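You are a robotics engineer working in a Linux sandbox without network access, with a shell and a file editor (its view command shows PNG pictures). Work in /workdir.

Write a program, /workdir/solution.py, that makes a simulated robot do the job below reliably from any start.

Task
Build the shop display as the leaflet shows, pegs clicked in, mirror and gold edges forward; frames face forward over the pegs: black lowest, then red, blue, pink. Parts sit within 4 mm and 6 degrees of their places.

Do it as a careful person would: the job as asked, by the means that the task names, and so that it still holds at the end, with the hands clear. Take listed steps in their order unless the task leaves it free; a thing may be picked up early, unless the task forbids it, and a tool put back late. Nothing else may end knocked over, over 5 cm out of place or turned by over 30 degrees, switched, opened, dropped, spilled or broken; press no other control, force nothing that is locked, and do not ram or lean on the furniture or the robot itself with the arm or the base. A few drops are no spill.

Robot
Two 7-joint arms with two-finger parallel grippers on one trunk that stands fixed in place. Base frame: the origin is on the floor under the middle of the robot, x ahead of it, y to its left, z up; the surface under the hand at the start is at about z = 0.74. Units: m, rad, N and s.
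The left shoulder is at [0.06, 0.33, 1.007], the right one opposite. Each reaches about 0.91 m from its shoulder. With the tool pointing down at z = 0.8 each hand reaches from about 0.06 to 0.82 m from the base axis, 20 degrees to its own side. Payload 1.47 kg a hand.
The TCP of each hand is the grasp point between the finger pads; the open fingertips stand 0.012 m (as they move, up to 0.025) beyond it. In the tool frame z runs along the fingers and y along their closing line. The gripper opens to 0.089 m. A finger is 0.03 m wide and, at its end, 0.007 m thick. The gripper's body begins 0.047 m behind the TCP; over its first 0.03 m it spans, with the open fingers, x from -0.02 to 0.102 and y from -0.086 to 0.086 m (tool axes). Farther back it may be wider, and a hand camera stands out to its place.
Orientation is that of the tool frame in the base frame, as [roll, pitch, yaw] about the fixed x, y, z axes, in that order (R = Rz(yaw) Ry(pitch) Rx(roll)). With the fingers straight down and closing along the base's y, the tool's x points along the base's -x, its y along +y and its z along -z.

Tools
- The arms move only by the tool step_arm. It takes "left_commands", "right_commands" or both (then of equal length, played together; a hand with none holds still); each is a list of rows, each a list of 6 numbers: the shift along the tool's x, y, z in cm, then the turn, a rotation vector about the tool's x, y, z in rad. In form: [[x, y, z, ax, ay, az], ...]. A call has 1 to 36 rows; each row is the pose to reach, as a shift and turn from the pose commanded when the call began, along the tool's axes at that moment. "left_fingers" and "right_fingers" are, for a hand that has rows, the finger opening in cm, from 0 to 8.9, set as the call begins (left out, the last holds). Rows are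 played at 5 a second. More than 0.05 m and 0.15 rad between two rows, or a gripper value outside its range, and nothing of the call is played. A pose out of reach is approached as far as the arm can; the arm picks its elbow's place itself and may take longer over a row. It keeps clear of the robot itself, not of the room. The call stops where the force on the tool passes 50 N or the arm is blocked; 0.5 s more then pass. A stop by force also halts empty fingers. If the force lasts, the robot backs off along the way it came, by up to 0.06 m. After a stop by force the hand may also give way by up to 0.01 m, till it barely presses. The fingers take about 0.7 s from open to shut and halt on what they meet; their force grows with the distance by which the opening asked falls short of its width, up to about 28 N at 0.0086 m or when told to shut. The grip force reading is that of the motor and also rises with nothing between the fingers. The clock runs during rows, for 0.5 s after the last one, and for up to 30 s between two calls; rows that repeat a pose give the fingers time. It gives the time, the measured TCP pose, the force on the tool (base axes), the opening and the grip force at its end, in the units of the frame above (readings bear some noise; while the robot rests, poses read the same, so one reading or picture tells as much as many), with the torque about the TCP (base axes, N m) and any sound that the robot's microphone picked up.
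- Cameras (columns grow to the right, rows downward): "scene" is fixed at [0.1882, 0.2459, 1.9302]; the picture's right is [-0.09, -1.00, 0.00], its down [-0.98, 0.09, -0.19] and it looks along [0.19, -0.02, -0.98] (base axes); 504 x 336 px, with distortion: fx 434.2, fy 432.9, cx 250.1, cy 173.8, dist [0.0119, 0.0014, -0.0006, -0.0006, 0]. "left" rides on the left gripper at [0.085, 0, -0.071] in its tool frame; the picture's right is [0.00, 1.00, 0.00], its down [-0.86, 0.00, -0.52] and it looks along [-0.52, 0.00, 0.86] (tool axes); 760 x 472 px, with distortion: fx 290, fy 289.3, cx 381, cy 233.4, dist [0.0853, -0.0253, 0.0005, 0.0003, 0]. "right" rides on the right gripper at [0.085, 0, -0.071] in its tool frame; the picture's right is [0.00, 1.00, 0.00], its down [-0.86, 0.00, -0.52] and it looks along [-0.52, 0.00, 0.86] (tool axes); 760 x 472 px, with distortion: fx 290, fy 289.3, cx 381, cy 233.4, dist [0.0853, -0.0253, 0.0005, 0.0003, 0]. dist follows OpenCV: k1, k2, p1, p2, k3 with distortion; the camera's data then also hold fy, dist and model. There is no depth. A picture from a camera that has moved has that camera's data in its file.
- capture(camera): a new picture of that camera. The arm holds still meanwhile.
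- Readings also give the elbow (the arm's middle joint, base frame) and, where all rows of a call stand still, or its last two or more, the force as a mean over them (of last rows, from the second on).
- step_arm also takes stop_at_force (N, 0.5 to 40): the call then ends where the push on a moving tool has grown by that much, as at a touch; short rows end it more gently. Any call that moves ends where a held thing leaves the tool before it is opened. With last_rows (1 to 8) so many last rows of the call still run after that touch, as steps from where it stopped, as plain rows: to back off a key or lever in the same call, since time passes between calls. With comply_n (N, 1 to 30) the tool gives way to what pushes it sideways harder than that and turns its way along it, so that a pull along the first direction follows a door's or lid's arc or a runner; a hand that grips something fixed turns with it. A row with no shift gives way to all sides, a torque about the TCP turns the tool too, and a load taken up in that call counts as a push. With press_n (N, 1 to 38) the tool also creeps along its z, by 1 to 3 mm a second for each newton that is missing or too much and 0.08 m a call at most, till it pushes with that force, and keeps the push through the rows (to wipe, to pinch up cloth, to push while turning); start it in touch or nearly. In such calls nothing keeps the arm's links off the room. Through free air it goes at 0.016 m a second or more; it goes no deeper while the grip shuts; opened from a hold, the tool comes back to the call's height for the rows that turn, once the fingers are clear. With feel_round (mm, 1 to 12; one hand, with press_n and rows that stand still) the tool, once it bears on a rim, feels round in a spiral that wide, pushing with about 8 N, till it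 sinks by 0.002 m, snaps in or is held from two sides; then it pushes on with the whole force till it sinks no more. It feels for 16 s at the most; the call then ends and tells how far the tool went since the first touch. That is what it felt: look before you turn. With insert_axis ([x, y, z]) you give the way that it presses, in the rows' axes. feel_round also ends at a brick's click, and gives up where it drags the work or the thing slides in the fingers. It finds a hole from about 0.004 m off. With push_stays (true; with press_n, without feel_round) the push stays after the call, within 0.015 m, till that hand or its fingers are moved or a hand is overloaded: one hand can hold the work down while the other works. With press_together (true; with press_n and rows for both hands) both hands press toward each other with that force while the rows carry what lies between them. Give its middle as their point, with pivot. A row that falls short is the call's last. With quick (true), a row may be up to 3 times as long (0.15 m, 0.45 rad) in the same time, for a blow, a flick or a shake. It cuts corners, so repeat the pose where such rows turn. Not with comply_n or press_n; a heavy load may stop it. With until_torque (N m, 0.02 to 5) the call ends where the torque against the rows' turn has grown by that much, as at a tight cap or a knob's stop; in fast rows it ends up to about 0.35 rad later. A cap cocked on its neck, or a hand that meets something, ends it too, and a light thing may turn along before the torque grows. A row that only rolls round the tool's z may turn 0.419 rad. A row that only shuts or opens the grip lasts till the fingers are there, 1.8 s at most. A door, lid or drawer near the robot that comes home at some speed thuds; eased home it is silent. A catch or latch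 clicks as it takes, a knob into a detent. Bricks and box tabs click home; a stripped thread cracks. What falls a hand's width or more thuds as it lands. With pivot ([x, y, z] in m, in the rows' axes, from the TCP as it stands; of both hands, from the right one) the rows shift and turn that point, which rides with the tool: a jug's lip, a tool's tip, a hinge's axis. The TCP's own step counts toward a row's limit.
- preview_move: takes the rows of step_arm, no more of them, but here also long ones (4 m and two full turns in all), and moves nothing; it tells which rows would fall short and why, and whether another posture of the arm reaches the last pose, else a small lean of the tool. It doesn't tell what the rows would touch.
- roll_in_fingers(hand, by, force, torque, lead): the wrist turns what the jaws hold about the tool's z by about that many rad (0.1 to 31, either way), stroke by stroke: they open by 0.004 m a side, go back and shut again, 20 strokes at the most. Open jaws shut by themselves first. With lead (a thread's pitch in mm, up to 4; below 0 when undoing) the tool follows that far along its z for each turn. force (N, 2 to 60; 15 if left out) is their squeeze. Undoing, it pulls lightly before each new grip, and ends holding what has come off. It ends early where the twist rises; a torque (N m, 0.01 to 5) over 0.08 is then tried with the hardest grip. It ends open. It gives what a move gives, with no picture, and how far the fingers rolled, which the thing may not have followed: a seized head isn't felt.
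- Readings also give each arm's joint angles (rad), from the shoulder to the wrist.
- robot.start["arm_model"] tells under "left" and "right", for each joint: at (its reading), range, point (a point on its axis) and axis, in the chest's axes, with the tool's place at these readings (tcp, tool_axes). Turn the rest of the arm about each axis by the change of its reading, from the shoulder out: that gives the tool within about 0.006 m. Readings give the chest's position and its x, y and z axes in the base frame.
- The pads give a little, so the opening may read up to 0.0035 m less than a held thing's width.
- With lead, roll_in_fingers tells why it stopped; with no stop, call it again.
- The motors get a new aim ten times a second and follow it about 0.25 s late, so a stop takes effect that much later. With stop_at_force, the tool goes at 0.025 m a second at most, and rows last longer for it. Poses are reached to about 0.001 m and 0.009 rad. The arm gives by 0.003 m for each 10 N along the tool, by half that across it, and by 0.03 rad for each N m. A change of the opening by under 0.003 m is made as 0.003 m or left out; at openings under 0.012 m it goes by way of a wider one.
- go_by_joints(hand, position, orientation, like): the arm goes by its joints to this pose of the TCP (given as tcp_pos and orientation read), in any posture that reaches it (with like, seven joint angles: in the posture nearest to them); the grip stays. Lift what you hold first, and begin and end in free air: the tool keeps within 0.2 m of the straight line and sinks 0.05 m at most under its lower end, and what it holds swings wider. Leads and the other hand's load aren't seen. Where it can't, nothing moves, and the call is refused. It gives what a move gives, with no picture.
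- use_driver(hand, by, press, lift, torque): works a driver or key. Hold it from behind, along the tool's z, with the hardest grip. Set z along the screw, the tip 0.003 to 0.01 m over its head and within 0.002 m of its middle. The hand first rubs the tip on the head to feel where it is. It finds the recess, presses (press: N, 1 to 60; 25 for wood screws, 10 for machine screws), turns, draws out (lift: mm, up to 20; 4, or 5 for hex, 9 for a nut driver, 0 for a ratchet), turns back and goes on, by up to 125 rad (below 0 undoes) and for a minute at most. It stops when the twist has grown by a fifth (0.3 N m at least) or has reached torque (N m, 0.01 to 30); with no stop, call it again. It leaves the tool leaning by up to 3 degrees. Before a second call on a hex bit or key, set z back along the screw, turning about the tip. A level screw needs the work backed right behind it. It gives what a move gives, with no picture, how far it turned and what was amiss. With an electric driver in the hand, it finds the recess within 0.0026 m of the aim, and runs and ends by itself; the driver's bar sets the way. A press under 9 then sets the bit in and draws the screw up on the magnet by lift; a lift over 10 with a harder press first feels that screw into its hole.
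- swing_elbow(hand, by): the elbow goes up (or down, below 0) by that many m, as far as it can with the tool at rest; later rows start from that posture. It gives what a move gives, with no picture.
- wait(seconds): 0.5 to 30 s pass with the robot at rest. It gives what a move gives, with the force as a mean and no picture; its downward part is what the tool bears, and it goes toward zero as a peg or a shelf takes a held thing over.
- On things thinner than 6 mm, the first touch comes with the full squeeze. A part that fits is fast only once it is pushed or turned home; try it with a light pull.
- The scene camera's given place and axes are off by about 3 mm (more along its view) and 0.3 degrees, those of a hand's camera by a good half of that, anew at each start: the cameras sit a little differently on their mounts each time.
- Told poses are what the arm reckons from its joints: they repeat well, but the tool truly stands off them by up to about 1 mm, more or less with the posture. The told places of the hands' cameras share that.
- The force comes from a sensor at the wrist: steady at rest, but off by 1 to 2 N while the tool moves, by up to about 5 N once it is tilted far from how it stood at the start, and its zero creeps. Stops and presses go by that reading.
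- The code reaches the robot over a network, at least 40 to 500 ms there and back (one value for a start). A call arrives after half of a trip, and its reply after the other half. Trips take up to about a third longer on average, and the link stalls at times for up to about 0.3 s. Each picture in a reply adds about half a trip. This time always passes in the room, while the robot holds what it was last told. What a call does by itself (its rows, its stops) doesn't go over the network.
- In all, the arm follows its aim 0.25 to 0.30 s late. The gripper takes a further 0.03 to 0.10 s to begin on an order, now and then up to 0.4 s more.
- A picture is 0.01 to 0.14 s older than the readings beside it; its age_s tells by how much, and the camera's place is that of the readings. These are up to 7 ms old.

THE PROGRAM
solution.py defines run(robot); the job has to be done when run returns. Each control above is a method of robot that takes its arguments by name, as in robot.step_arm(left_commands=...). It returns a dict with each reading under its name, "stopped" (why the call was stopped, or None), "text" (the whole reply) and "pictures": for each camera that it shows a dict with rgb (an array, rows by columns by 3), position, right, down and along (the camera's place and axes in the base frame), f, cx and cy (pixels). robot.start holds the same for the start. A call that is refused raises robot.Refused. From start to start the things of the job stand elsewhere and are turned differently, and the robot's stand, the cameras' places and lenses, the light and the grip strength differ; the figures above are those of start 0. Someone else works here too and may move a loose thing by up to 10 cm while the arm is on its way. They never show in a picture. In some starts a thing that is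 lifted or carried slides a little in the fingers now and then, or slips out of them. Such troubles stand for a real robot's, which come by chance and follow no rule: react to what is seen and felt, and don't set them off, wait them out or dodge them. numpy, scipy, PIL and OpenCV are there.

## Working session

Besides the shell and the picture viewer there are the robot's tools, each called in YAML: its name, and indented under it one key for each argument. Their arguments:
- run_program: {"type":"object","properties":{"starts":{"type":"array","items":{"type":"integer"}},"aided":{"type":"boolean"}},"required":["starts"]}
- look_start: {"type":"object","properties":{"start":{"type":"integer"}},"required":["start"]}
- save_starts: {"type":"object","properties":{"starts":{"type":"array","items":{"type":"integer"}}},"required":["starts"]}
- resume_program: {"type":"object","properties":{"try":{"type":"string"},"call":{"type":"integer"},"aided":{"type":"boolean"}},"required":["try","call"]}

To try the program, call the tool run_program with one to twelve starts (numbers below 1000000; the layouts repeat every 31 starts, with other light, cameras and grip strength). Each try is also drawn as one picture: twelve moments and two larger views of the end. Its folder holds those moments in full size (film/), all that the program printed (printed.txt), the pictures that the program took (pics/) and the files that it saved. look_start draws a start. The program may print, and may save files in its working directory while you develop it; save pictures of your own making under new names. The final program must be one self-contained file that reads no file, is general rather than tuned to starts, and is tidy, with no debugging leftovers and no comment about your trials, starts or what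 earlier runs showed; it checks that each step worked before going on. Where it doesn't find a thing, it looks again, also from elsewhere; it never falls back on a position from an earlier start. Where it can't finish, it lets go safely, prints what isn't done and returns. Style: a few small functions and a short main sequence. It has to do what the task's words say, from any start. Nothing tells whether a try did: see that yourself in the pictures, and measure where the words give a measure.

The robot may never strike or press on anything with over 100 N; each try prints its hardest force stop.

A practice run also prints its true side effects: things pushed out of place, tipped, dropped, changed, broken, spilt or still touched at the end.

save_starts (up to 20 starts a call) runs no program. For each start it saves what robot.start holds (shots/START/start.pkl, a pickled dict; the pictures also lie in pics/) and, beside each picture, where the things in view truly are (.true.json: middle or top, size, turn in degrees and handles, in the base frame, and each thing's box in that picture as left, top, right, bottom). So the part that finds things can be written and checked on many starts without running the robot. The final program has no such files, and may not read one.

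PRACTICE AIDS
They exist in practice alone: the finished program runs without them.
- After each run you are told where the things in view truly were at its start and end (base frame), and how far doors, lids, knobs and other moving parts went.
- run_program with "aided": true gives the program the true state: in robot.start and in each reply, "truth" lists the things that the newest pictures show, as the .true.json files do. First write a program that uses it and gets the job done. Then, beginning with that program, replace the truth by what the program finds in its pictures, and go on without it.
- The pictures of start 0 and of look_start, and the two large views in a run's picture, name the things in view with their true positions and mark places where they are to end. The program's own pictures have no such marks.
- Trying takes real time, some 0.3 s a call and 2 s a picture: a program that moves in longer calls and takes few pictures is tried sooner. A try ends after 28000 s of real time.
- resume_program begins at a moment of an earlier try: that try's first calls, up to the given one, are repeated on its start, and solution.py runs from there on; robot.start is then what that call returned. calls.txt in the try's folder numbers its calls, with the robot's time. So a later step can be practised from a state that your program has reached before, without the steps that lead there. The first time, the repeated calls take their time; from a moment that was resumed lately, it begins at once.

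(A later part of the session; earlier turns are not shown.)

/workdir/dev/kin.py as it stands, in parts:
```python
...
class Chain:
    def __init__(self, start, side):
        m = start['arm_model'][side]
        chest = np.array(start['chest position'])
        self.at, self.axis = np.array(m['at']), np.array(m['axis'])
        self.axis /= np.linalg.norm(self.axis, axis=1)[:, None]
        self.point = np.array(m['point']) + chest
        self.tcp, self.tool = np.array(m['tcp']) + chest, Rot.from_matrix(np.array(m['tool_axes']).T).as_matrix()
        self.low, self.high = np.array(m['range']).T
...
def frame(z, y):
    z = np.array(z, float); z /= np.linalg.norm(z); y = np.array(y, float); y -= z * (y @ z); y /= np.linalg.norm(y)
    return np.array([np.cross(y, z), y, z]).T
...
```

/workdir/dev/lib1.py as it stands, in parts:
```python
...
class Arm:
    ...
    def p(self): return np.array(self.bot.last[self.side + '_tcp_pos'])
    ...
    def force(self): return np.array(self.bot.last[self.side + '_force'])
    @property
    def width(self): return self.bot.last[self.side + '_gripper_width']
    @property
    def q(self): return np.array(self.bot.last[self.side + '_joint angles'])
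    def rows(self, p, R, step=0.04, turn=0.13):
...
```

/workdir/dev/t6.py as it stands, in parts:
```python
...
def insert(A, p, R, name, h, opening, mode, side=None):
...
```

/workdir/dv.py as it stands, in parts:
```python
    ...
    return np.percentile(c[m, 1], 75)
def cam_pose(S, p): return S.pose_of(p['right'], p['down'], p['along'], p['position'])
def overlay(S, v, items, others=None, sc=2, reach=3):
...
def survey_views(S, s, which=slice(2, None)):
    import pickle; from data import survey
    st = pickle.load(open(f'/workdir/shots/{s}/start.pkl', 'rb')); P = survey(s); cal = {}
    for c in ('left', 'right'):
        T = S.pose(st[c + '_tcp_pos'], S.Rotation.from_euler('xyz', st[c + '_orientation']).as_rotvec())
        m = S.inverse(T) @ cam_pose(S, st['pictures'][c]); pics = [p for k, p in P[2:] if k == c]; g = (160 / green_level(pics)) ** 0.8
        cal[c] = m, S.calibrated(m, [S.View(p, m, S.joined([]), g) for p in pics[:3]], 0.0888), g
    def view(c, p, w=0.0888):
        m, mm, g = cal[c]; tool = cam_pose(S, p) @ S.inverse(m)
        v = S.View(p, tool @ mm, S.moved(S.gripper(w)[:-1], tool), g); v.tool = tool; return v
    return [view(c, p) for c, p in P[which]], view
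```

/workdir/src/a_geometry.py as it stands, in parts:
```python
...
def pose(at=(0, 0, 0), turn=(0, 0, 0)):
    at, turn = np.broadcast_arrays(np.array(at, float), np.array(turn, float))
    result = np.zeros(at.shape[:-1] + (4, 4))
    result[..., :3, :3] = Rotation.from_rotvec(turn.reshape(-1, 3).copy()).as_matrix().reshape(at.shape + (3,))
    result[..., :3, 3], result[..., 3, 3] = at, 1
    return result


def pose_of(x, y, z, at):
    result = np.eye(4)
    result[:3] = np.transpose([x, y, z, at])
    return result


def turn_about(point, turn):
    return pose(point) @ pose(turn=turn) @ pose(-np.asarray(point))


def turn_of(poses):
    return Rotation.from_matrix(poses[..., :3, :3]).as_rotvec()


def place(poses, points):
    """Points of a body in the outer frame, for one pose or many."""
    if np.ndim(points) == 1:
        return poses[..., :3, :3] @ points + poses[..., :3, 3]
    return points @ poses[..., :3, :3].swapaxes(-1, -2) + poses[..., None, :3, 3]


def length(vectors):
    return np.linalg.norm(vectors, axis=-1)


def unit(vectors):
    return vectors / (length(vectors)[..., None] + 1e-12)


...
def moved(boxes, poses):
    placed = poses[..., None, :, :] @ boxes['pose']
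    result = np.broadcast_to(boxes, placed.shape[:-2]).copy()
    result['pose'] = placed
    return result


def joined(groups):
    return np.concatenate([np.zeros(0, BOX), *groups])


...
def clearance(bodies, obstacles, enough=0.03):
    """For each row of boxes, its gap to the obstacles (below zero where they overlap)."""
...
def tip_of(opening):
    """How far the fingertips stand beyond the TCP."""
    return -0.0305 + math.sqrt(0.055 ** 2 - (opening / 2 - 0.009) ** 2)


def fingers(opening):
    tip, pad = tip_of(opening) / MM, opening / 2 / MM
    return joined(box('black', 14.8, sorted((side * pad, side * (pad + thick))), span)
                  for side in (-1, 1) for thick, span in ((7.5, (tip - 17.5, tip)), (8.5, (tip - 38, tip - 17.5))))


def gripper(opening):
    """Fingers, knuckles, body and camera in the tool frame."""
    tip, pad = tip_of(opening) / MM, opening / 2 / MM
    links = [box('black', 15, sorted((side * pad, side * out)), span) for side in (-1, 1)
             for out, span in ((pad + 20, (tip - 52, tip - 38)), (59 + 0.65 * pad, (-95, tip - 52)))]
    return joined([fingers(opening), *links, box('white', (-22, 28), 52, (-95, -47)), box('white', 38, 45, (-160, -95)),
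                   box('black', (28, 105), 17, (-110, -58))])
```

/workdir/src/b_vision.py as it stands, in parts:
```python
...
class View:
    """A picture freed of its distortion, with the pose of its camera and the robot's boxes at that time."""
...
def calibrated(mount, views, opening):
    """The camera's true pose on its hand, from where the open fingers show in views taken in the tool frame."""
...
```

```bash
cd /workdir; cat > src/c_arms.py <<'E'


# ---------------------------------------------------------------- the arms

class Trouble(Exception):
    """A step has not worked."""


class Chain:
    """The joints of one arm: where they put the tool, and which angles reach a pose."""
    EASY = np.array([1.1, -0.3, -0.7, 2.0, 0, 1.3, 0])
    PULL = np.array([0, 0.15, 0.08, 0, 0.05, 0, 0])

    def __init__(self, model, chest):
        self.zero = np.array(model['at'])
        self.points, self.axes = place(chest, np.array(model['point'])), unit(model['axis'] @ chest[:3, :3].T)
        self.tool = chest @ pose(model['tcp'], turn_of(np.transpose(model['tool_axes'])))
        self.low, self.high = np.transpose(model['range']) + [[0.15], [-0.15]]
        self.high[3] = 2.42
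        self.twists = np.zeros((7, 1, 4, 4))
        self.twists[:, 0, :3] = np.dstack([np.cross(np.eye(3), self.axes[:, None]), np.cross(self.points, self.axes)])

    def forward(self, joints):
        """The tool's pose, and a point and the axis of each joint."""
        angles = (joints - self.zero).T[..., None, None]
        turns = np.eye(4) + np.sin(angles) * self.twists + (1 - np.cos(angles)) * (self.twists @ self.twists)
        frames = np.stack(list(itertools.accumulate(turns, np.matmul)), 1)
        points, axes = (np.einsum('njab,jb->nja', frames[..., :3, :3], v) for v in (self.points, self.axes))
        return frames[:, -1] @ self.tool, points + frames[..., :3, 3], axes

    def solve(self, tools, near=None):
        """Angles with the elbow up, and whether they reach each pose with room left in all joints."""
        joints = np.broadcast_to(self.EASY if near is None else near, (len(tools), 7)).copy()
        for stage in range(24):
            now, points, axes = self.forward(joints)
            errors = np.c_[(tools - now)[:, :3, 3], 0.3 * (tools - now)[:, :3, 2]]
            slopes = np.dstack([np.cross(axes, now[:, None, :3, 3] - points), 0.3 * np.cross(axes, now[:, None, :3, 2])])
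            drift = self.PULL * (self.EASY - joints) * (near is None and stage < 16)
            left = errors[..., None] - slopes.swapaxes(1, 2) @ drift[..., None]
            steps = (slopes @ np.linalg.solve(slopes.swapaxes(1, 2) @ slopes + 4e-4 * np.eye(6), left))[..., 0] + drift
            steps /= np.maximum(1, np.abs(steps).max(1, keepdims=True) / 0.5)
            joints = np.clip(joints + steps, self.low, self.high)
        roll = np.arctan2((np.cross(now[:, :3, 0], tools[:, :3, 0]) * axes[:, 6]).sum(1), (now * tools)[:, :3, 0].sum(1))
        joints[:, 6] = (joints[:, 6] + roll + math.pi) % (2 * math.pi) - math.pi
        return joints, (length(errors) < 1.5 * MM) & (np.abs(joints[:, 6]) < 2.75)

    def links(self, joints):
        """Cubes along the arm from the shoulder to the gripper."""
        tools, points, _ = self.forward(joints)
        upper, lower = np.linspace(points[:, 1], points[:, 3], 3), np.linspace(points[:, 3], points[:, 4], 5)[1:]
        cubes = joined(box('white', half, half, half) for half in (60, 60, 65, 60, 55, 50, 52, 45, 40))
        centres = np.stack([*upper, *lower, place(tools, -0.25 * Z), place(tools, -0.19 * Z)], 1)
        cubes = np.tile(cubes, (len(joints), 1))
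        cubes['pose'][..., :3, 3] = centres
        return cubes


def straight(start, end, step):
    turn = turn_of(inverse(start) @ end)
    count = math.ceil(max(length((end - start)[:3, 3]) / step, length(turn) / min(0.12, 4 * step), 1))
    shares = np.linspace(0, 1, count + 1)[1:, None]
    return pose(shares * (end - start)[:3, 3]) @ start @ pose(turn=shares * turn)


def offset(a, b, point=np.zeros(3)):
    """How far a point of a body lies apart in two poses, and the angle between them."""
    return length(place(a, point) - place(b, point)), length(turn_of(inverse(a) @ b))


class Arm:
    """One arm with its gripper and camera. Rows count from the commanded pose, which is kept as its aim."""
    GIVE = 0.4 * MM

    def __init__(self, robot, side):
        self.robot, self.side, self.sign = robot, side, 1 if side == 'left' else -1
        start, picture = robot.start, robot.start['pictures'][side]
        self.chain = Chain(start['arm_model'][side], pose_of(*start['chest axes'], start['chest position']))
        self.read(start)
        self.aim, self.gain, self.held, self.grip = self.pose, 1, None, None
        self.mount = inverse(self.pose) @ pose_of(*(picture[key] for key in ('right', 'down', 'along', 'position')))
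        self.home = pointing_down(0.33, 0.6 * self.sign, 1.1)

    def read(self, reply):
        at, angles, joints, self.width, force = (reply[f'{self.side}_{name}'] for name in (
            'tcp_pos', 'orientation', 'joint angles', 'gripper_width', 'force'))
        self.pose = pose(at, Rotation.from_euler('xyz', angles).as_rotvec())
        self.joints, self.force = np.array(joints), np.array(force)

    def hand(self, opening=None):
        """The gripper and what it holds, in the tool frame."""
        load = [moved(self.held.kind.shape.boxes, self.grip)] if self.held else []
        return joined([gripper(self.width if opening is None else opening), *load])

    def boxes(self):
        return joined([moved(self.hand(), self.pose), self.chain.links(self.joints[None])[0]])

    def play(self, poses, opening=None, **options):
        """Goes through the poses and gives the last reply. Raises Trouble if the load is lost on the way."""
        if opening is not None:
            options[f'{self.side}_fingers'] = 100 * min(opening, 0.089)
        for first in range(0, len(poses), 36):
            steps = inverse(self.aim) @ poses[first:first + 36]
            options[f'{self.side}_commands'] = np.c_[100 * steps[:, :3, 3], turn_of(steps)].tolist()
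            reply = self.robot.step_arm(**options)
            self.read(reply)
            self.aim = self.pose if reply['stopped'] else self.aim @ steps[-1]
            if reply['stopped']:
                break
        if self.held:
            self.check_load(reply)
        return reply

    def check_load(self, reply):
        if 'left the tool' in reply['text']:
            self.read(self.robot.wait(seconds=1))
        thing, thing.pose = self.held, self.pose @ self.grip
        if self.width < 1.5 * MM:
            self.held, thing.fallen, thing.lost = None, True, True
            raise Trouble(f'the {thing.kind.name} slipped out of the fingers')

    def slide(self, goal, step=0.015, **options):
        return self.play(straight(self.aim, goal, step), **options)

    def shift(self, by, step=0.015, **options):
        return self.slide(pose(by) @ self.aim, step, **options)

    def set_fingers(self, opening):
        return self.play(np.array([self.aim] * 2), opening)

    def feel_down(self, force):
        """Presses down and feels round for the opening; then eases off until the hand no longer presses."""
        idle, down = self.force[2], (-self.aim[2, :3]).tolist()
        reply = self.play(np.array([self.aim] * 5), press_n=force, feel_round=3, insert_axis=down)
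        if not reply['stopped']:
            self.shift(max(0, self.force[2] - idle) * self.GIVE * Z)
            self.aim = self.pose
        return reply

    def route(self, goal, obstacles, opening=None):
        """Poses along the lowest arch to the goal that keeps clear of the obstacles, or None."""
        first, (last, reached) = self.chain.solve(self.aim[None], self.joints)[0], self.chain.solve(goal[None])
        if not reached[0]:
            return None
        ends, tools = np.r_[first, last], np.array([self.aim, goal])
        hand = joined([self.hand(), gripper(opening)[:8]]) if opening else self.hand()
        t = np.linspace(0, 1, 49)[:, None]
        blend = np.array([math.comb(5, k) for k in range(6)]) * t ** np.arange(6) * (1 - t) ** np.arange(5, -1, -1)
        for rise in (0, 0.03, 0.06, 0.1, 0.15, 0.2, 0.27, 0.35):
            raised = pose(np.outer(np.maximum(0, tools[:, 2, 3].min() + rise - tools[:, 2, 3]), Z)) @ tools
            over = np.c_[self.chain.solve(raised, ends)[0][:, :6], ends[:, 6]]
            joints = blend @ np.r_[ends[:1], over[[0, 0, 1, 1]], ends[1:]]
            path = self.chain.forward(joints)[0]
            gaps = clearance(np.hstack([moved(hand, path), self.chain.links(joints)]), obstacles)
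            away = np.array([sum(offset(path, end) * np.array([[1], [0.1]])) for end in tools])
            if (gaps >= np.minimum(0.02, (gaps[[0, -1], None] - 2 * MM + 0.15 * away).min(0))).all():
                rows = (offset(path[:-1], path[1:]) / np.array([[0.044], [0.13]])).max(0)
                rows = np.r_[0, np.cumsum(rows * (1 + 1.5 * np.exp(-away.min(0)[1:] / 0.03)))]
                marks = np.linspace(0, rows[-1], math.ceil(rows[-1]) + 2)[1:]
                poses = self.chain.forward(np.transpose([np.interp(marks, rows, angles) for angles in joints.T]))[0]
                return np.r_[poses, goal[None]]
        return None

    def picture(self):
        return self.robot.capture(camera=self.side)['pictures'][self.side]

    def view(self, picture, tool):
        return View(picture, tool @ self.mount, moved(gripper(self.width)[:-1], tool), self.gain)

    def look(self):
        return self.view(self.picture(), self.pose)

    def calibrate(self, pictures):
        """Takes the camera's brightness from the green top and its true mount from the open fingers."""
        red, green, blue = np.concatenate([picture['rgb'][::4, ::4].reshape(-1, 3) for picture in pictures]).T.astype(float)
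        self.gain = (160 / np.percentile(green[(green > 1.35 * red) & (green > 1.05 * blue) & (green > 50)], 75)) ** 0.8
        self.mount = calibrated(self.mount, [View(picture, self.mount, joined([]), self.gain) for picture in pictures], self.width)


def pointing_down(x, y, z, pitch=0):
    return pose((x, y, z), (math.pi + pitch) * Y)
E
cat > src/d_parts.py <<'E'


# ---------------------------------------------------------------- how each part is held and where it goes

GRASP = np.dtype([('tool', float, (4, 4)), ('entry', float, (4, 4)), ('at', float, 3), ('width', float), ('opening', float),
                  ('cost', float), ('taking', BOX, 15), ('leaving', BOX, 15)])
RELEASE = 7 * MM


def swept_hand(width, opening):
    """The room that the gripper needs to go from one opening to the other."""
    hand = joined([gripper(opening), fingers(width)])
    hand['half'][6:11] += 2 * MM
    return hand


def pinches(at, across, down, width, depth, cost=0, tilts=(0, 22, -22, 45, -45, 62, -62), lean=(0, 0, 0), spare=12):
    """Grasps about a point of a part (mm, degrees): the pads close across it and reach so deep beyond it.

    Each tilt turns the tool about its closing line. With a lean, the fingers come round the part askew, and
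    the part turns to them as they close.
    """
    at, width, depth, opening = np.multiply(at, MM), width * MM, depth * MM, min(width + spare, 88) * MM
    grasps = []
    for tilt, side in itertools.product(np.radians(tilts), (1, -1)):
        sin, cos, back = abs(math.sin(tilt)) + 1e-9, math.cos(tilt), np.cross(across, down) * (1 if tilt >= 0 else -1)
        along, edge = cos * down - sin * back, cos * back + sin * down
        corner = at + depth * down + back * (min(depth * cos / sin, 0.03 * cos) - min(depth * sin / cos, 0.03 * sin)) / 2
        tool = pose_of(np.cross(side * across, along), side * across, along, corner - 0.015 * edge - tip_of(width) * along)
        entry = turn_about(at, np.radians(lean)) @ tool
        grasps.append((tool, entry, at, width, opening, cost + tilt ** 2 + length(np.radians(lean)) * 5,
                       moved(swept_hand(width, opening), entry), moved(swept_hand(width, width + RELEASE), tool)))
    return np.array(grasps, GRASP)


def panel_grasps():
    faces = [pinches(at, X, -Z, 5, depth, cost) for at, depth, cost in (
        ((0, 20, 78), 22, 0), ((0, 20, 80), 12, 0.5), ((0, 64, 100), 20, 1), ((0, -30, 48), 14, 1.5), ((0, 100, 126), 14, 2.5))]
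    edges = [pinches(at, across, way * X, width, 1.3, cost, (0, 25, -25, 45, -45)) for way in (1, -1)
             for at, across, width, cost in (((0, -36, 33.5), Z, 67, 1), ((0, 100, 140), Y, 22, 4), ((0, -86, 19.5), Z, 39, 5))]
    return faces + edges


def shelf_grasps():
    deep = [pinches((x, 0, 2.5), Y, way * Z, 48, 9, abs(x) / 50, spare=14) for way in (1, -1) for x in (0, 28, -28, 68, -68)]
    flat = [pinches((x, 0, 2.5), Y, way * Z, 48, 1.3, 2 + abs(x) / 50, (0, 25, -25, 45, -45)) for way in (1, -1) for x in (0, 45, -45)]
    leaning = [pinches((0, 0, 2.5), Y, way * Z, 48, 6, 0.5, (0, 22, -22), (lean, 0, 0), 16) for way in (1, -1) for lean in (10, -10)]
    faces = [pinches((x, -14 * way, 2.5), Z, way * Y, 5, 10, 3, (0, 45, -45)) for way in (1, -1) for x in (0, 55, -55)]
    return deep + flat + leaning + faces


def peg_grasps():
    upright = [pinches((0, 0, 15), across, -Z, 13, depth, cost, (0,)) for across in (X, Y) for depth, cost in ((7.5, 0), (3, 1))]
    by_stem = [pinches((0, 0, -5), X, -Y, 13, 5.2, 0, (0,))]
    lying = [pinches((0, 0, 11), across, -Y, width, 5.2, cost, (0, 25, -25, 45, -45, 60, -60), (0, lean, 0), 16)
             for across, width, cost in ((X, 13, 0), (Z, 21, 1)) for lean in (0, 22, -22)]
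    return upright + by_stem + lying


def mirror_grasps():
    faces = [pinches((x, 0, 88), Y, -Z, 4, 14, abs(x) / 60) for x in (0, 40, -40)]
    ends = [pinches((72 * way, 0, 70), Y, -way * X, 4, 12, 2, (0, 22, -22, 40, -40)) for way in (1, -1)]
    return faces + ends + [pinches((0, 0, 116.5), X, way * Y, 60, 0.8, 2, (0,)) for way in (1, -1)]


def sign_grasps(long, thick, high):
    faces = [pinches((x * long, 0, high - 10), Y, -Z, thick, depth, abs(x) + cost)
             for x in (0, 0.3, -0.3) for depth, cost in ((high - 24, 0), (3, 1.5))]
    leaning = [pinches((x * long, 0, high - 12), Y, -Z, thick, 8, abs(x), (0, 30, -30), (lean, 0, 0), 14 + 0.35 * abs(lean))
               for x in (0, 0.3, -0.3) for lean in (25, -25, 45, -45) if thick > 10]
    edges = [pinches((x * long, 0, high / 2), Z, way * Y, high, thick / 2 - 1.2, 1 + abs(x), (0, 25, -25, 45, -45))
             for x in (0, 0.3, -0.3) for way in (1, -1)]
    return faces + leaning + edges + [pinches((0.3 * way * long, 0, 8), Y, Z, thick, 6, 2, (0, 45, -45)) for way in (1, -1)]


def frame_grasps():
    top = [pinches((x, y, 30), Y, -Z, width, depth, cost, spare=10)
           for x, y, width, depth, cost in ((32, 5.5, 19, 16, 0.3), (0, 7, 24, 8, 1), (-36, 9.5, 28, 14, 1))]
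    end = [pinches((54, 4, 24), Y, -Z, 15.5, 10, -1, (50, 65, 76, -50, -65, -76), spare=10)]
    leaning = [pinches((x, y, 28), Y, -Z, width, 8, 1, (0, 30, -30), (lean, 0, 0), 12 + 0.35 * abs(lean))
               for x, y, width in ((36, 5, 18), (-36, 9.5, 28)) for lean in (25, -25, 45, -45)]
    fallen = [pinches((x, y, 23.3), Z, way * Y, 45.7, depth, 2, (0, 25, -25))
              for x in (34.4, -34.4) for way, y, depth in ((-1, -3, 0.6), (1, -2.5, 5))]
    return top + end + leaning + fallen


@dataclass(eq=False)
class Kind:
    """A sort of thing: its shape, how it can lie, how it is held, and how it goes into its seat."""
    name: str
    shape: Shape
    lies: tuple = ((0, 0, 0),)  # The turns (degrees) in which it rests on the bench.
    twins: tuple = ((0, 0, 0),)  # The turns that leave it as it is.
    grasps: list = ()
    depth: float = 0  # How far it sinks into or over what takes it (mm).
    sidestep: float = 0  # How far in front of its seat it comes down (mm).
    push: float = 12  # The force to feel it home with; none for what is only set down.
    wobble: float = 0.008  # How much it may stand askew between the pads.

    def __post_init__(self):
        turns = pose(turn=np.radians(self.lies))
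        self.resting = pose(np.outer(TABLE - place(turns, self.shape.corners)[..., 2].min(1), Z)) @ turns
        self.twins = np.array([turn_about(self.shape.centre, turn) for turn in np.radians(self.twins)])
        grasps = np.concatenate([np.zeros(0, GRASP), *self.grasps])
        self.grasps = grasps[clearance(grasps['taking'][:, :11], self.shape.boxes, MM) > 0] if len(grasps) else grasps


FLAT, TWO_SIDED = ((90, 0, 0), (-90, 0, 0)), ((0, 0, 0), (0, 0, 180))
KINDS = {kind.name: kind for kind in (
    Kind('plinth', PLINTH),
    Kind('side panel', PANEL, ((0, 90, 0), (0, -90, 0)), grasps=panel_grasps(), depth=12),
    Kind('shelf', SHELF, twins=((0, 0, 0), (0, 180, 0)), grasps=shelf_grasps(), depth=5, sidestep=4),
    Kind('peg', PEG, FLAT[:1], [(0, 0, turn) for turn in range(0, 360, 30)], peg_grasps(), depth=5),
    Kind('mirror', MIRROR, FLAT, grasps=mirror_grasps(), depth=24),
    Kind('header', HEADER, ((0, 0, 0), FLAT[0]), TWO_SIDED, sign_grasps(150, 12, 40), depth=12),
    Kind('name plate', PLATE, FLAT[:1], TWO_SIDED, sign_grasps(100, 4, 34), depth=10),
    *(Kind(f'{paint} frame', shape, ((0, 0, 0), (90, 0, 0), (-75, 0, 0)), grasps=frame_grasps(), depth=16, push=0, wobble=0.08)
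      for paint, shape in FRAMES.items()))}


@dataclass(eq=False)
class Thing:
    kind: Kind
    pose: np.ndarray
    lost: bool = False
    fallen: bool = False

    def boxes(self):
        return moved(self.kind.shape.boxes, self.pose)

    def centre(self):
        return place(self.pose, self.kind.shape.centre)


@dataclass(eq=False)
class Seat:
    """A place in the display, in the plinth's frame, with the seats that bear it and the thing that is in it."""
    kind: Kind
    at: np.ndarray
    on: list
    thing: Thing = None


def leaflet_seats():
    """The plinth's seat and then all others in the order of the leaflet."""
    def seat(name, at, *on):
        return Seat(KINDS[name], pose(np.multiply(at, MM)), list(on))

    plinth = seat('plinth', (0, 0, 0))
    panels = [seat('side panel', (x, 9, 8), plinth) for x in (78, -78)]
    shelves = [seat('shelf', (0, 50 * k - 77, 42 + 28 * k), *panels) for k in range(4)]
    pegs = [seat('peg', (0, 50 * k - 88, 42 + 28 * k), shelves[k]) for k in range(4)]
    mirror = seat('mirror', (0, 109, 134), *panels)
    signs = [seat('header', (0, 109, 234), mirror), seat('name plate', (0, -116, 10), plinth)]
    frames = [seat(f'{paint} frame', (0, 50 * k - 86.3, 47 + 28 * k), shelves[k], pegs[k]) for k, paint in enumerate(FRAMES)]
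    return [plinth, *panels, *shelves, *pegs, mirror, *signs, *frames]
E
cat > /tmp/k.py <<'E'
import sys; sys.path.insert(0,'/workdir')
from dv import *; import time,pickle
t=time.time(); S=load('d'); print(time.time()-t); np.set_printoptions(precision=3,suppress=True,linewidth=170)
for k in S.KINDS.values(): print(k.name,len(k.grasps),k.resting[:,2,3])
for n,f in (('panel',S.panel_grasps()),('peg',S.peg_grasps()),('frame',S.frame_grasps()),('mirror',S.mirror_grasps()),('header',S.sign_grasps(150,12,40)),('shelf',S.shelf_grasps())):
    sh={'panel':S.PANEL,'peg':S.PEG,'frame':S.FRAMES['red'],'mirror':S.MIRROR,'header':S.HEADER,'shelf':S.SHELF}[n]
    print(n,[f"{(S.clearance(g['taking'][:,:11],sh.boxes,.001)>0).sum()}/{len(g)}" for g in f])
st=pickle.load(open('shots/0/start.pkl','rb'))
class R: start=st
for side in('left','right'):
    A=S.Arm(R,side); print(A.chain.forward(A.joints[None])[0][0]-A.pose)
    T=np.array([S.pointing_down(0.06+r,0.33*A.sign,0.76) for r in (0.2,0.4,0.6,0.68,0.7,0.72,0.74)]+[A.pose,A.home])
    t=time.time(); print(np.c_[A.chain.solve(T)],time.time()-t,A.joints)
    t=time.time(); A.chain.solve(np.tile(T,(100,1,1))); print(time.time()-t)
    t=time.time(); p=A.route(A.home@S.pose(turn=[0,0,-2*A.sign]),S.box('grey',1000,1000,(0,740))); print(time.time()-t,len(p),np.max(S.offset(p[:-1],p[1:]),1))
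E
OMP_NUM_THREADS=1 python /tmp/k.py
```

```text
2.2266929149627686
plinth 0 [0.74]
side panel 93 [0.742 0.742]
shelf 232 [0.74]
peg 94 [0.746]
mirror 54 [0.742 0.742]
header 208 [0.74  0.746]
name plate 154 [0.742]
black frame 115 [0.74  0.746 0.763]
red frame 115 [0.74  0.746 0.763]
blue frame 115 [0.74  0.746 0.763]
pink frame 115 [0.74  0.746 0.763]
panel ['6/14', '7/14', '6/14', '7/14', '13/14', '9/10', '9/10', '9/10', '9/10', '9/10', '9/10']
peg ['2/2', '2/2', '2/2', '2/2', '2/2', '14/14', '14/14', '14/14', '14/14', '14/14', '14/14']
frame ['11/14', '14/14', '11/14', '7/12', '6/6', '6/6', '6/6', '6/6', '6/6', '6/6', '6/6', '6/6', '6/6', '6/6', '6/6', '6/6']
mirror ['8/14', '11/14', '11/14', '10/10', '10/10', '2/2', '2/2']
header ['10/14', '14/14', '11/14', '12/14', '11/14', '12/14', '6/6', '6/6', '6/6', '6/6', '6/6', '6/6', '6/6', '6/6', '6/6', '6/6', '6/6', '6/6', '10/10', '10/10', '9/10', '9/10', '9/10', '9/10', '5/6', '5/6']
shelf ['12/14', '12/14', '12/14', '12/14', '12/14', '12/14', '12/14', '12/14', '12/14', '12/14', '10/10', '9/10', '9/10', '10/10', '9/10', '9/10', '6/6', '6/6', '6/6', '6/6', '6/6', '5/6', '5/6', '6/6', '5/6', '5/6']
[[ 0.    -0.001  0.001  0.   ]
 [-0.001  0.     0.001  0.   ]
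 [-0.001  0.001  0.     0.   ]
 [ 0.     0.     0.     0.   ]]
[[ 0.106 -1.875  1.435  2.42   1.408  1.877 -2.581  0.   ]
 [ 0.721  0.25  -0.678  2.42   0.35   0.471  2.899  0.   ]
 [ 0.321  0.743 -0.384  1.656  0.357  0.812  2.922  0.   ]
 [ 0.205  1.018 -0.343  1.142  0.339  1.035  2.983  0.   ]
 [ 0.17   1.119 -0.341  0.949  0.34   1.12   3.005  0.   ]
 [ 0.114  1.282 -0.345  0.637  0.348  1.258  3.042  0.   ]
 [ 0.03   1.458 -0.227  0.291  0.23   1.38   3.084  0.   ]
 [ 1.024 -0.352 -0.635  2.095 -0.211  1.339 -2.674  1.   ]
 [ 0.289 -0.523 -0.799  1.967 -0.366  1.557  2.708  1.   ]] 0.004432201385498047 [ 1.23  -0.417 -0.792  2.089 -0.3    1.363 -2.595]
0.08582806587219238
0.012945413589477539 20 [0.025 0.121]
[[-0.    -0.     0.001 -0.   ]
 [-0.     0.     0.001  0.   ]
 [-0.001  0.001  0.    -0.   ]
 [ 0.     0.     0.     0.   ]]
[[ 0.107 -1.875  1.436  2.42   1.409  1.877 -2.58   0.   ]
 [ 0.721  0.25  -0.678  2.42   0.35   0.471  2.899  0.   ]
 [ 0.321  0.744 -0.384  1.655  0.357  0.813  2.922  0.   ]
 [ 0.205  1.018 -0.343  1.142  0.339  1.035  2.983  0.   ]
 [ 0.17   1.12  -0.341  0.948  0.341  1.121  3.005  0.   ]
 [ 0.114  1.283 -0.345  0.635  0.348  1.259  3.042  0.   ]
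 [ 0.03   1.459 -0.228  0.29   0.231  1.38   3.085  0.   ]
 [ 1.217 -0.159 -0.656  1.926 -0.1    1.344 -2.551  1.   ]
 [ 0.289 -0.523 -0.799  1.967 -0.366  1.557  2.708  1.   ]] 0.0060901641845703125 [ 0.637 -0.126 -0.122  1.929 -0.016  1.337 -2.621]
0.09623885154724121
0.0237884521484375 20 [0.032 0.118]
```

```bash
cd /workdir; python - <<'E'
c=open('src/c_arms.py').read()
c=c.replace("self.high[3] = 2.42","self.low[3] = 0.5").replace("(np.abs(joints[:, 6]) < 2.75)","(np.abs(joints[:, 6]) < self.high[6])")
open('src/c_arms.py','w').write(c)
E
cat > dev/t8.py <<'E'

import os
def run(robot):
    np.set_printoptions(precision=2, suppress=True, linewidth=200)
    LOG = open('log.txt', 'w'); s = int(os.getcwd().split('start')[-1]); rng = np.random.default_rng(s)
    arms = [Arm(robot, 'left'), Arm(robot, 'right')]; A, B = arms[s % 2], arms[1 - s % 2]
    world = joined([box('grey', (200, 1200), 1200, (0, 900)), box('grey', (-300, 1200), 1200, (0, 745)), box('grey', (720, 1200), (0, 700), (0, 1030))])
    B.play(B.route(B.home, world))
    r = robot.capture(camera=A.side); print(list(r.keys()), file=LOG)
    for k in range(16):
        while True:
            tilt = rng.choice([0, 0, 0.4, 0.8, 1.1]); az = rng.uniform(-2, 2)
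            g = pose([rng.uniform(0.3, 0.8), A.sign * rng.uniform(-0.1, 0.6), rng.uniform(0.95, 1.0)], tilt * np.array([np.sin(az), -np.cos(az), 0])) @ pose(turn=math.pi * Y) @ pose(turn=rng.uniform(-3.14, 3.14) * Z)
            q, ok = A.chain.solve(g[None])
            if not ok[0] or (k % 3 == 2 and abs(q[0, 6]) < 2.7): continue
            if clearance(np.hstack([moved(A.hand(), g[None]), A.chain.links(q)]), world)[0] < 0.02: continue
            p = A.route(g, joined([world, B.boxes()]))
            if p is not None: break
        near = A.joints[None]
        for t in p: near = A.chain.solve(t[None], near)[0]
        t0 = r['clock']
        try: r = A.play(p)
        except robot.Refused as e: print('refused', e, file=LOG, flush=True); continue
        print(k, g[:3, 3], g[:3, 2], len(p), round(r['clock'] - t0, 1), np.array(offset(A.pose, g)) * 1000, r['stopped'], [l[:150] for l in r['text'].split('\n') if not l.startswith(('left_', 'right_', 'chest', 'clock'))], '\n   pull', q[0], '\n   near', near[0], '\n   true', A.joints, file=LOG, flush=True)
E
cat src/a_*.py src/b_*.py src/c_*.py dev/t8.py > solution.py
```

```text
(no output)
```

run_program:
  starts: [0,1,2,4]

```text
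start 0: the program crashed; ended at 12 s after 3 calls; force stops 0; side effects: none; picture: runs/012_start0/film.png
truly, at the start (base frame, m): display plinth middle [0.513, 0.2, 0.75], turned -90.0 degrees; stepped side panel middle [0.538, 0.402, 0.819], turned -8.0 degrees; stepped side panel middle [0.531, 0.354, 0.819], turned -8.0 degrees; display shelf middle [0.366, 0.632, 0.754], turned -109.0 degrees; display frame middle [0.491, -0.175, 0.763], turned 96.0 degrees; display shelf middle [0.439, 0.607, 0.754], turned -109.0 degrees; display frame middle [0.353, -0.188, 0.763], turned -91.0 degrees; display shelf middle [0.513, 0.581, 0.754], turned -109.0 degrees; display frame middle [0.54, -0.213, 0.763], turned -92.0 degrees; display shelf middle [0.587, 0.555, 0.754], turned -109.0 degrees; display frame middle [0.428, -0.124, 0.763], turned -114.0 degrees; mirror panel middle [0.545, 0.046, 0.8], turned 0.0 degrees; header sign middle [0.313, 0.024, 0.76], turned -99.0 degrees; name plate middle [0.545, -0.026, 0.763], turned 0.0 degrees; nose peg middle [0.312, -0.162, 0.746], turned 81.0 degrees; nose peg middle [0.344, 0.31, 0.746], turned -173.0 degrees
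truly, at the end (base frame, m): display plinth middle [0.513, 0.2, 0.75], turned -90.0 degrees; stepped side panel middle [0.538, 0.402, 0.819], turned -8.0 degrees; stepped side panel middle [0.531, 0.354, 0.819], turned -8.0 degrees; display shelf middle [0.366, 0.632, 0.754], turned -109.0 degrees; display frame middle [0.491, -0.175, 0.763], turned 96.0 degrees; display shelf middle [0.439, 0.607, 0.754], turned -109.0 degrees; display frame middle [0.353, -0.188, 0.763], turned -91.0 degrees; display shelf middle [0.513, 0.581, 0.754], turned -109.0 degrees; display frame middle [0.54, -0.213, 0.763], turned -92.0 degrees; display shelf middle [0.587, 0.555, 0.754], turned -109.0 degrees; display frame middle [0.428, -0.124, 0.763], turned -114.0 degrees; mirror panel middle [0.545, 0.046, 0.8], turned 0.0 degrees; header sign middle [0.313, 0.024, 0.76], turned -99.0 degrees; name plate middle [0.545, -0.026, 0.763], turned 0.0 degrees; nose peg middle [0.312, -0.162, 0.746], turned 81.0 degrees; nose peg middle [0.344, 0.31, 0.746], turned -173.0 degrees
Traceback (most recent call last):
  File "solution.py", line 701, in run
    t0 = r['clock']
         ~^^^^^^^^^
KeyError: 'clock'

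start 1: the program crashed; ended at 13 s after 3 calls; force stops 0; side effects: none; picture: runs/012_start1/film.png
truly, at the start (base frame, m): display plinth middle [0.479, 0.133, 0.75], turned -95.0 degrees; stepped side panel middle [0.608, 0.356, 0.819], turned 6.0 degrees; stepped side panel middle [0.613, 0.308, 0.819], turned 6.0 degrees; display shelf middle [0.463, 0.567, 0.754], turned -103.0 degrees; display frame middle [0.521, -0.322, 0.763], turned -173.0 degrees; display shelf middle [0.539, 0.55, 0.754], turned -103.0 degrees; display frame middle [0.38, -0.242, 0.763], turned -85.0 degrees; display shelf middle [0.616, 0.533, 0.754], turned -103.0 degrees; display frame middle [0.65, -0.215, 0.763], turned -79.0 degrees; display shelf middle [0.692, 0.516, 0.754], turned -103.0 degrees; display frame middle [0.432, -0.194, 0.763], turned -91.0 degrees; mirror panel middle [0.595, -0.004, 0.8], turned 0.0 degrees; header sign middle [0.716, 0.16, 0.76], turned -146.0 degrees; name plate middle [0.595, -0.076, 0.763], turned 0.0 degrees; nose peg middle [0.556, -0.161, 0.746], turned 142.0 degrees; nose peg middle [0.499, -0.117, 0.746], turned 2.0 degrees
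truly, at the end (base frame, m): display plinth middle [0.479, 0.133, 0.75], turned -95.0 degrees; stepped side panel middle [0.608, 0.356, 0.819], turned 6.0 degrees; stepped side panel middle [0.613, 0.308, 0.819], turned 6.0 degrees; display shelf middle [0.463, 0.567, 0.754], turned -103.0 degrees; display frame middle [0.521, -0.322, 0.763], turned -173.0 degrees; display shelf middle [0.539, 0.55, 0.754], turned -103.0 degrees; display frame middle [0.38, -0.242, 0.763], turned -85.0 degrees; display shelf middle [0.616, 0.533, 0.754], turned -103.0 degrees; display frame middle [0.65, -0.215, 0.763], turned -79.0 degrees; display shelf middle [0.692, 0.516, 0.754], turned -103.0 degrees; display frame middle [0.432, -0.194, 0.763], turned -91.0 degrees; mirror panel middle [0.595, -0.004, 0.8], turned 0.0 degrees; header sign middle [0.716, 0.16, 0.76], turned -146.0 degrees; name plate middle [0.595, -0.076, 0.763], turned 0.0 degrees; nose peg middle [0.556, -0.161, 0.746], turned 142.0 degrees; nose peg middle [0.499, -0.117, 0.746], turned 2.0 degrees
Traceback (most recent call last):
  File "solution.py", line 701, in run
    t0 = r['clock']
         ~^^^^^^^^^
KeyError: 'clock'

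start 2: the program crashed; ended at 12 s after 3 calls; force stops 0; side effects: none; picture: runs/012_start2/film.png
truly, at the start (base frame, m): display plinth middle [0.463, 0.25, 0.75], turned -90.0 degrees; stepped side panel middle [0.448, 0.437, 0.819], turned 2.0 degrees; stepped side panel middle [0.449, 0.389, 0.819], turned 2.0 degrees; display shelf middle [0.406, 0.585, 0.754], turned -96.0 degrees; display frame middle [0.477, -0.208, 0.763], turned -108.0 degrees; display shelf middle [0.483, 0.577, 0.754], turned -96.0 degrees; display frame middle [0.3, -0.118, 0.763], turned -85.0 degrees; display shelf middle [0.561, 0.569, 0.754], turned -96.0 degrees; display frame middle [0.596, -0.13, 0.763], turned -66.0 degrees; display shelf middle [0.638, 0.561, 0.754], turned -96.0 degrees; display frame middle [0.379, -0.148, 0.763], turned -114.0 degrees; mirror panel middle [0.495, 0.096, 0.8], turned 0.0 degrees; header sign middle [0.739, 0.13, 0.76], turned 71.0 degrees; name plate middle [0.495, 0.024, 0.763], turned 0.0 degrees; nose peg middle [0.246, 0.258, 0.746], turned -136.0 degrees; nose peg middle [0.509, -0.017, 0.746], turned 66.0 degrees
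truly, at the end (base frame, m): display plinth middle [0.463, 0.25, 0.75], turned -90.0 degrees; stepped side panel middle [0.448, 0.437, 0.819], turned 2.0 degrees; stepped side panel middle [0.449, 0.389, 0.819], turned 2.0 degrees; display shelf middle [0.406, 0.585, 0.754], turned -96.0 degrees; display frame middle [0.477, -0.208, 0.763], turned -108.0 degrees; display shelf middle [0.483, 0.577, 0.754], turned -96.0 degrees; display frame middle [0.3, -0.118, 0.763], turned -85.0 degrees; display shelf middle [0.561, 0.569, 0.754], turned -96.0 degrees; display frame middle [0.596, -0.13, 0.763], turned -66.0 degrees; display shelf middle [0.638, 0.561, 0.754], turned -96.0 degrees; display frame middle [0.379, -0.148, 0.763], turned -114.0 degrees; mirror panel middle [0.495, 0.096, 0.8], turned 0.0 degrees; header sign middle [0.739, 0.13, 0.76], turned 71.0 degrees; name plate middle [0.495, 0.024, 0.763], turned 0.0 degrees; nose peg middle [0.246, 0.258, 0.746], turned -136.0 degrees; nose peg middle [0.509, -0.017, 0.746], turned 66.0 degrees
Traceback (most recent call last):
  File "solution.py", line 701, in run
    t0 = r['clock']
         ~^^^^^^^^^
KeyError: 'clock'

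start 4: the program crashed; ended at 13 s after 3 calls; force stops 0; side effects: none; picture: runs/012_start4/film.png
truly, at the start (base frame, m): display plinth middle [0.469, 0.239, 0.75], turned 91.0 degrees; stepped side panel middle [0.503, 0.449, 0.819], turned 8.0 degrees; stepped side panel middle [0.51, 0.401, 0.819], turned 8.0 degrees; display shelf middle [0.422, 0.619, 0.754], turned -97.0 degrees; display frame middle [0.525, -0.086, 0.763], turned -120.0 degrees; display shelf middle [0.499, 0.609, 0.754], turned -97.0 degrees; display frame middle [0.361, -0.105, 0.763], turned -93.0 degrees; display shelf middle [0.577, 0.6, 0.754], turned -97.0 degrees; display frame middle [0.669, -0.1, 0.763], turned -92.0 degrees; display shelf middle [0.654, 0.591, 0.754], turned -97.0 degrees; display frame middle [0.446, -0.125, 0.763], turned -89.0 degrees; mirror panel middle [0.564, 0.103, 0.8], turned 0.0 degrees; header sign middle [0.565, 0.067, 0.766], turned 0.0 degrees; name plate middle [0.565, 0.031, 0.763], turned 0.0 degrees; nose peg middle [0.319, -0.111, 0.746], turned -16.0 degrees; nose peg middle [0.31, 0.117, 0.746], turned 98.0 degrees
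truly, at the end (base frame, m): display plinth middle [0.469, 0.239, 0.75], turned 91.0 degrees; stepped side panel middle [0.503, 0.449, 0.819], turned 8.0 degrees; stepped side panel middle [0.51, 0.401, 0.819], turned 8.0 degrees; display shelf middle [0.422, 0.619, 0.754], turned -97.0 degrees; display frame middle [0.525, -0.086, 0.763], turned -120.0 degrees; display shelf middle [0.499, 0.609, 0.754], turned -97.0 degrees; display frame middle [0.361, -0.105, 0.763], turned -93.0 degrees; display shelf middle [0.577, 0.6, 0.754], turned -97.0 degrees; display frame middle [0.669, -0.1, 0.763], turned -92.0 degrees; display shelf middle [0.654, 0.591, 0.754], turned -97.0 degrees; display frame middle [0.446, -0.125, 0.763], turned -89.0 degrees; mirror panel middle [0.564, 0.103, 0.8], turned 0.0 degrees; header sign middle [0.565, 0.067, 0.766], turned 0.0 degrees; name plate middle [0.565, 0.031, 0.763], turned 0.0 degrees; nose peg middle [0.319, -0.111, 0.746], turned -16.0 degrees; nose peg middle [0.31, 0.117, 0.746], turned 98.0 degrees
Traceback (most recent call last):
  File "solution.py", line 701, in run
    t0 = r['clock']
         ~^^^^^^^^^
KeyError: 'clock'
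```

```bash
cd /workdir; cat runs/012_start0/log.txt; sed -i 's/    r = robot.capture(camera=A.side); print(list(r.keys()), file=LOG)/    r = {"clock": 0}/; s/range(16)/range(22)/' dev/t8.py; cat src/a_*.py src/b_*.py src/c_*.py dev/t8.py > solution.py
```

```text
['stopped', 'text', 'taken', 'pictures']
```

run_program:
  starts: [0,1]

```text
start 0: the program ran to its end; ended at 144 s after 28 calls; force stops 0; side effects: none; picture: runs/013_start0/film.png
truly, at the start (base frame, m): display plinth middle [0.513, 0.2, 0.75], turned -90.0 degrees; stepped side panel middle [0.538, 0.402, 0.819], turned -8.0 degrees; stepped side panel middle [0.531, 0.354, 0.819], turned -8.0 degrees; display shelf middle [0.366, 0.632, 0.754], turned -109.0 degrees; display frame middle [0.491, -0.175, 0.763], turned 96.0 degrees; display shelf middle [0.439, 0.607, 0.754], turned -109.0 degrees; display frame middle [0.353, -0.188, 0.763], turned -91.0 degrees; display shelf middle [0.513, 0.581, 0.754], turned -109.0 degrees; display frame middle [0.54, -0.213, 0.763], turned -92.0 degrees; display shelf middle [0.587, 0.555, 0.754], turned -109.0 degrees; display frame middle [0.428, -0.124, 0.763], turned -114.0 degrees; mirror panel middle [0.545, 0.046, 0.8], turned 0.0 degrees; header sign middle [0.313, 0.024, 0.76], turned -99.0 degrees; name plate middle [0.545, -0.026, 0.763], turned 0.0 degrees; nose peg middle [0.312, -0.162, 0.746], turned 81.0 degrees; nose peg middle [0.344, 0.31, 0.746], turned -173.0 degrees
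truly, at the end (base frame, m): display plinth middle [0.513, 0.2, 0.75], turned -90.0 degrees; stepped side panel middle [0.538, 0.402, 0.819], turned -8.0 degrees; stepped side panel middle [0.531, 0.354, 0.819], turned -8.0 degrees; display shelf middle [0.366, 0.632, 0.754], turned -109.0 degrees; display frame middle [0.491, -0.175, 0.763], turned 96.0 degrees; display shelf middle [0.439, 0.607, 0.754], turned -109.0 degrees; display frame middle [0.353, -0.188, 0.763], turned -91.0 degrees; display shelf middle [0.513, 0.581, 0.754], turned -109.0 degrees; display frame middle [0.54, -0.213, 0.763], turned -92.0 degrees; display shelf middle [0.587, 0.555, 0.754], turned -109.0 degrees; display frame middle [0.428, -0.124, 0.763], turned -114.0 degrees; mirror panel middle [0.545, 0.046, 0.8], turned 0.0 degrees; header sign middle [0.313, 0.024, 0.76], turned -99.0 degrees; name plate middle [0.545, -0.026, 0.763], turned 0.0 degrees; nose peg middle [0.312, -0.162, 0.746], turned 81.0 degrees; nose peg middle [0.344, 0.31, 0.746], turned -173.0 degrees

start 1: the program ran to its end; ended at 154 s after 29 calls; force stops 0; side effects: none; picture: runs/013_start1/film.png
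truly, at the start (base frame, m): display plinth middle [0.479, 0.133, 0.75], turned -95.0 degrees; stepped side panel middle [0.608, 0.356, 0.819], turned 6.0 degrees; stepped side panel middle [0.613, 0.308, 0.819], turned 6.0 degrees; display shelf middle [0.463, 0.567, 0.754], turned -103.0 degrees; display frame middle [0.521, -0.322, 0.763], turned -173.0 degrees; display shelf middle [0.539, 0.55, 0.754], turned -103.0 degrees; display frame middle [0.38, -0.242, 0.763], turned -85.0 degrees; display shelf middle [0.616, 0.533, 0.754], turned -103.0 degrees; display frame middle [0.65, -0.215, 0.763], turned -79.0 degrees; display shelf middle [0.692, 0.516, 0.754], turned -103.0 degrees; display frame middle [0.432, -0.194, 0.763], turned -91.0 degrees; mirror panel middle [0.595, -0.004, 0.8], turned 0.0 degrees; header sign middle [0.716, 0.16, 0.76], turned -146.0 degrees; name plate middle [0.595, -0.076, 0.763], turned 0.0 degrees; nose peg middle [0.556, -0.161, 0.746], turned 142.0 degrees; nose peg middle [0.499, -0.117, 0.746], turned 2.0 degrees
truly, at the end (base frame, m): display plinth middle [0.479, 0.133, 0.75], turned -95.0 degrees; stepped side panel middle [0.608, 0.356, 0.819], turned 6.0 degrees; stepped side panel middle [0.613, 0.308, 0.819], turned 6.0 degrees; display shelf middle [0.463, 0.567, 0.754], turned -103.0 degrees; display frame middle [0.521, -0.322, 0.763], turned -173.0 degrees; display shelf middle [0.539, 0.55, 0.754], turned -103.0 degrees; display frame middle [0.38, -0.242, 0.763], turned -85.0 degrees; display shelf middle [0.616, 0.533, 0.754], turned -103.0 degrees; display frame middle [0.65, -0.215, 0.763], turned -79.0 degrees; display shelf middle [0.692, 0.516, 0.754], turned -103.0 degrees; display frame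 middle [0.432, -0.194, 0.763], turned -91.0 degrees; mirror panel middle [0.595, -0.004, 0.8], turned 0.0 degrees; header sign middle [0.716, 0.16, 0.76], turned -146.0 degrees; name plate middle [0.595, -0.076, 0.763], turned 0.0 degrees; nose peg middle [0.556, -0.161, 0.746], turned 142.0 degrees; nose peg middle [0.499, -0.117, 0.746], turned 2.0 degrees
```

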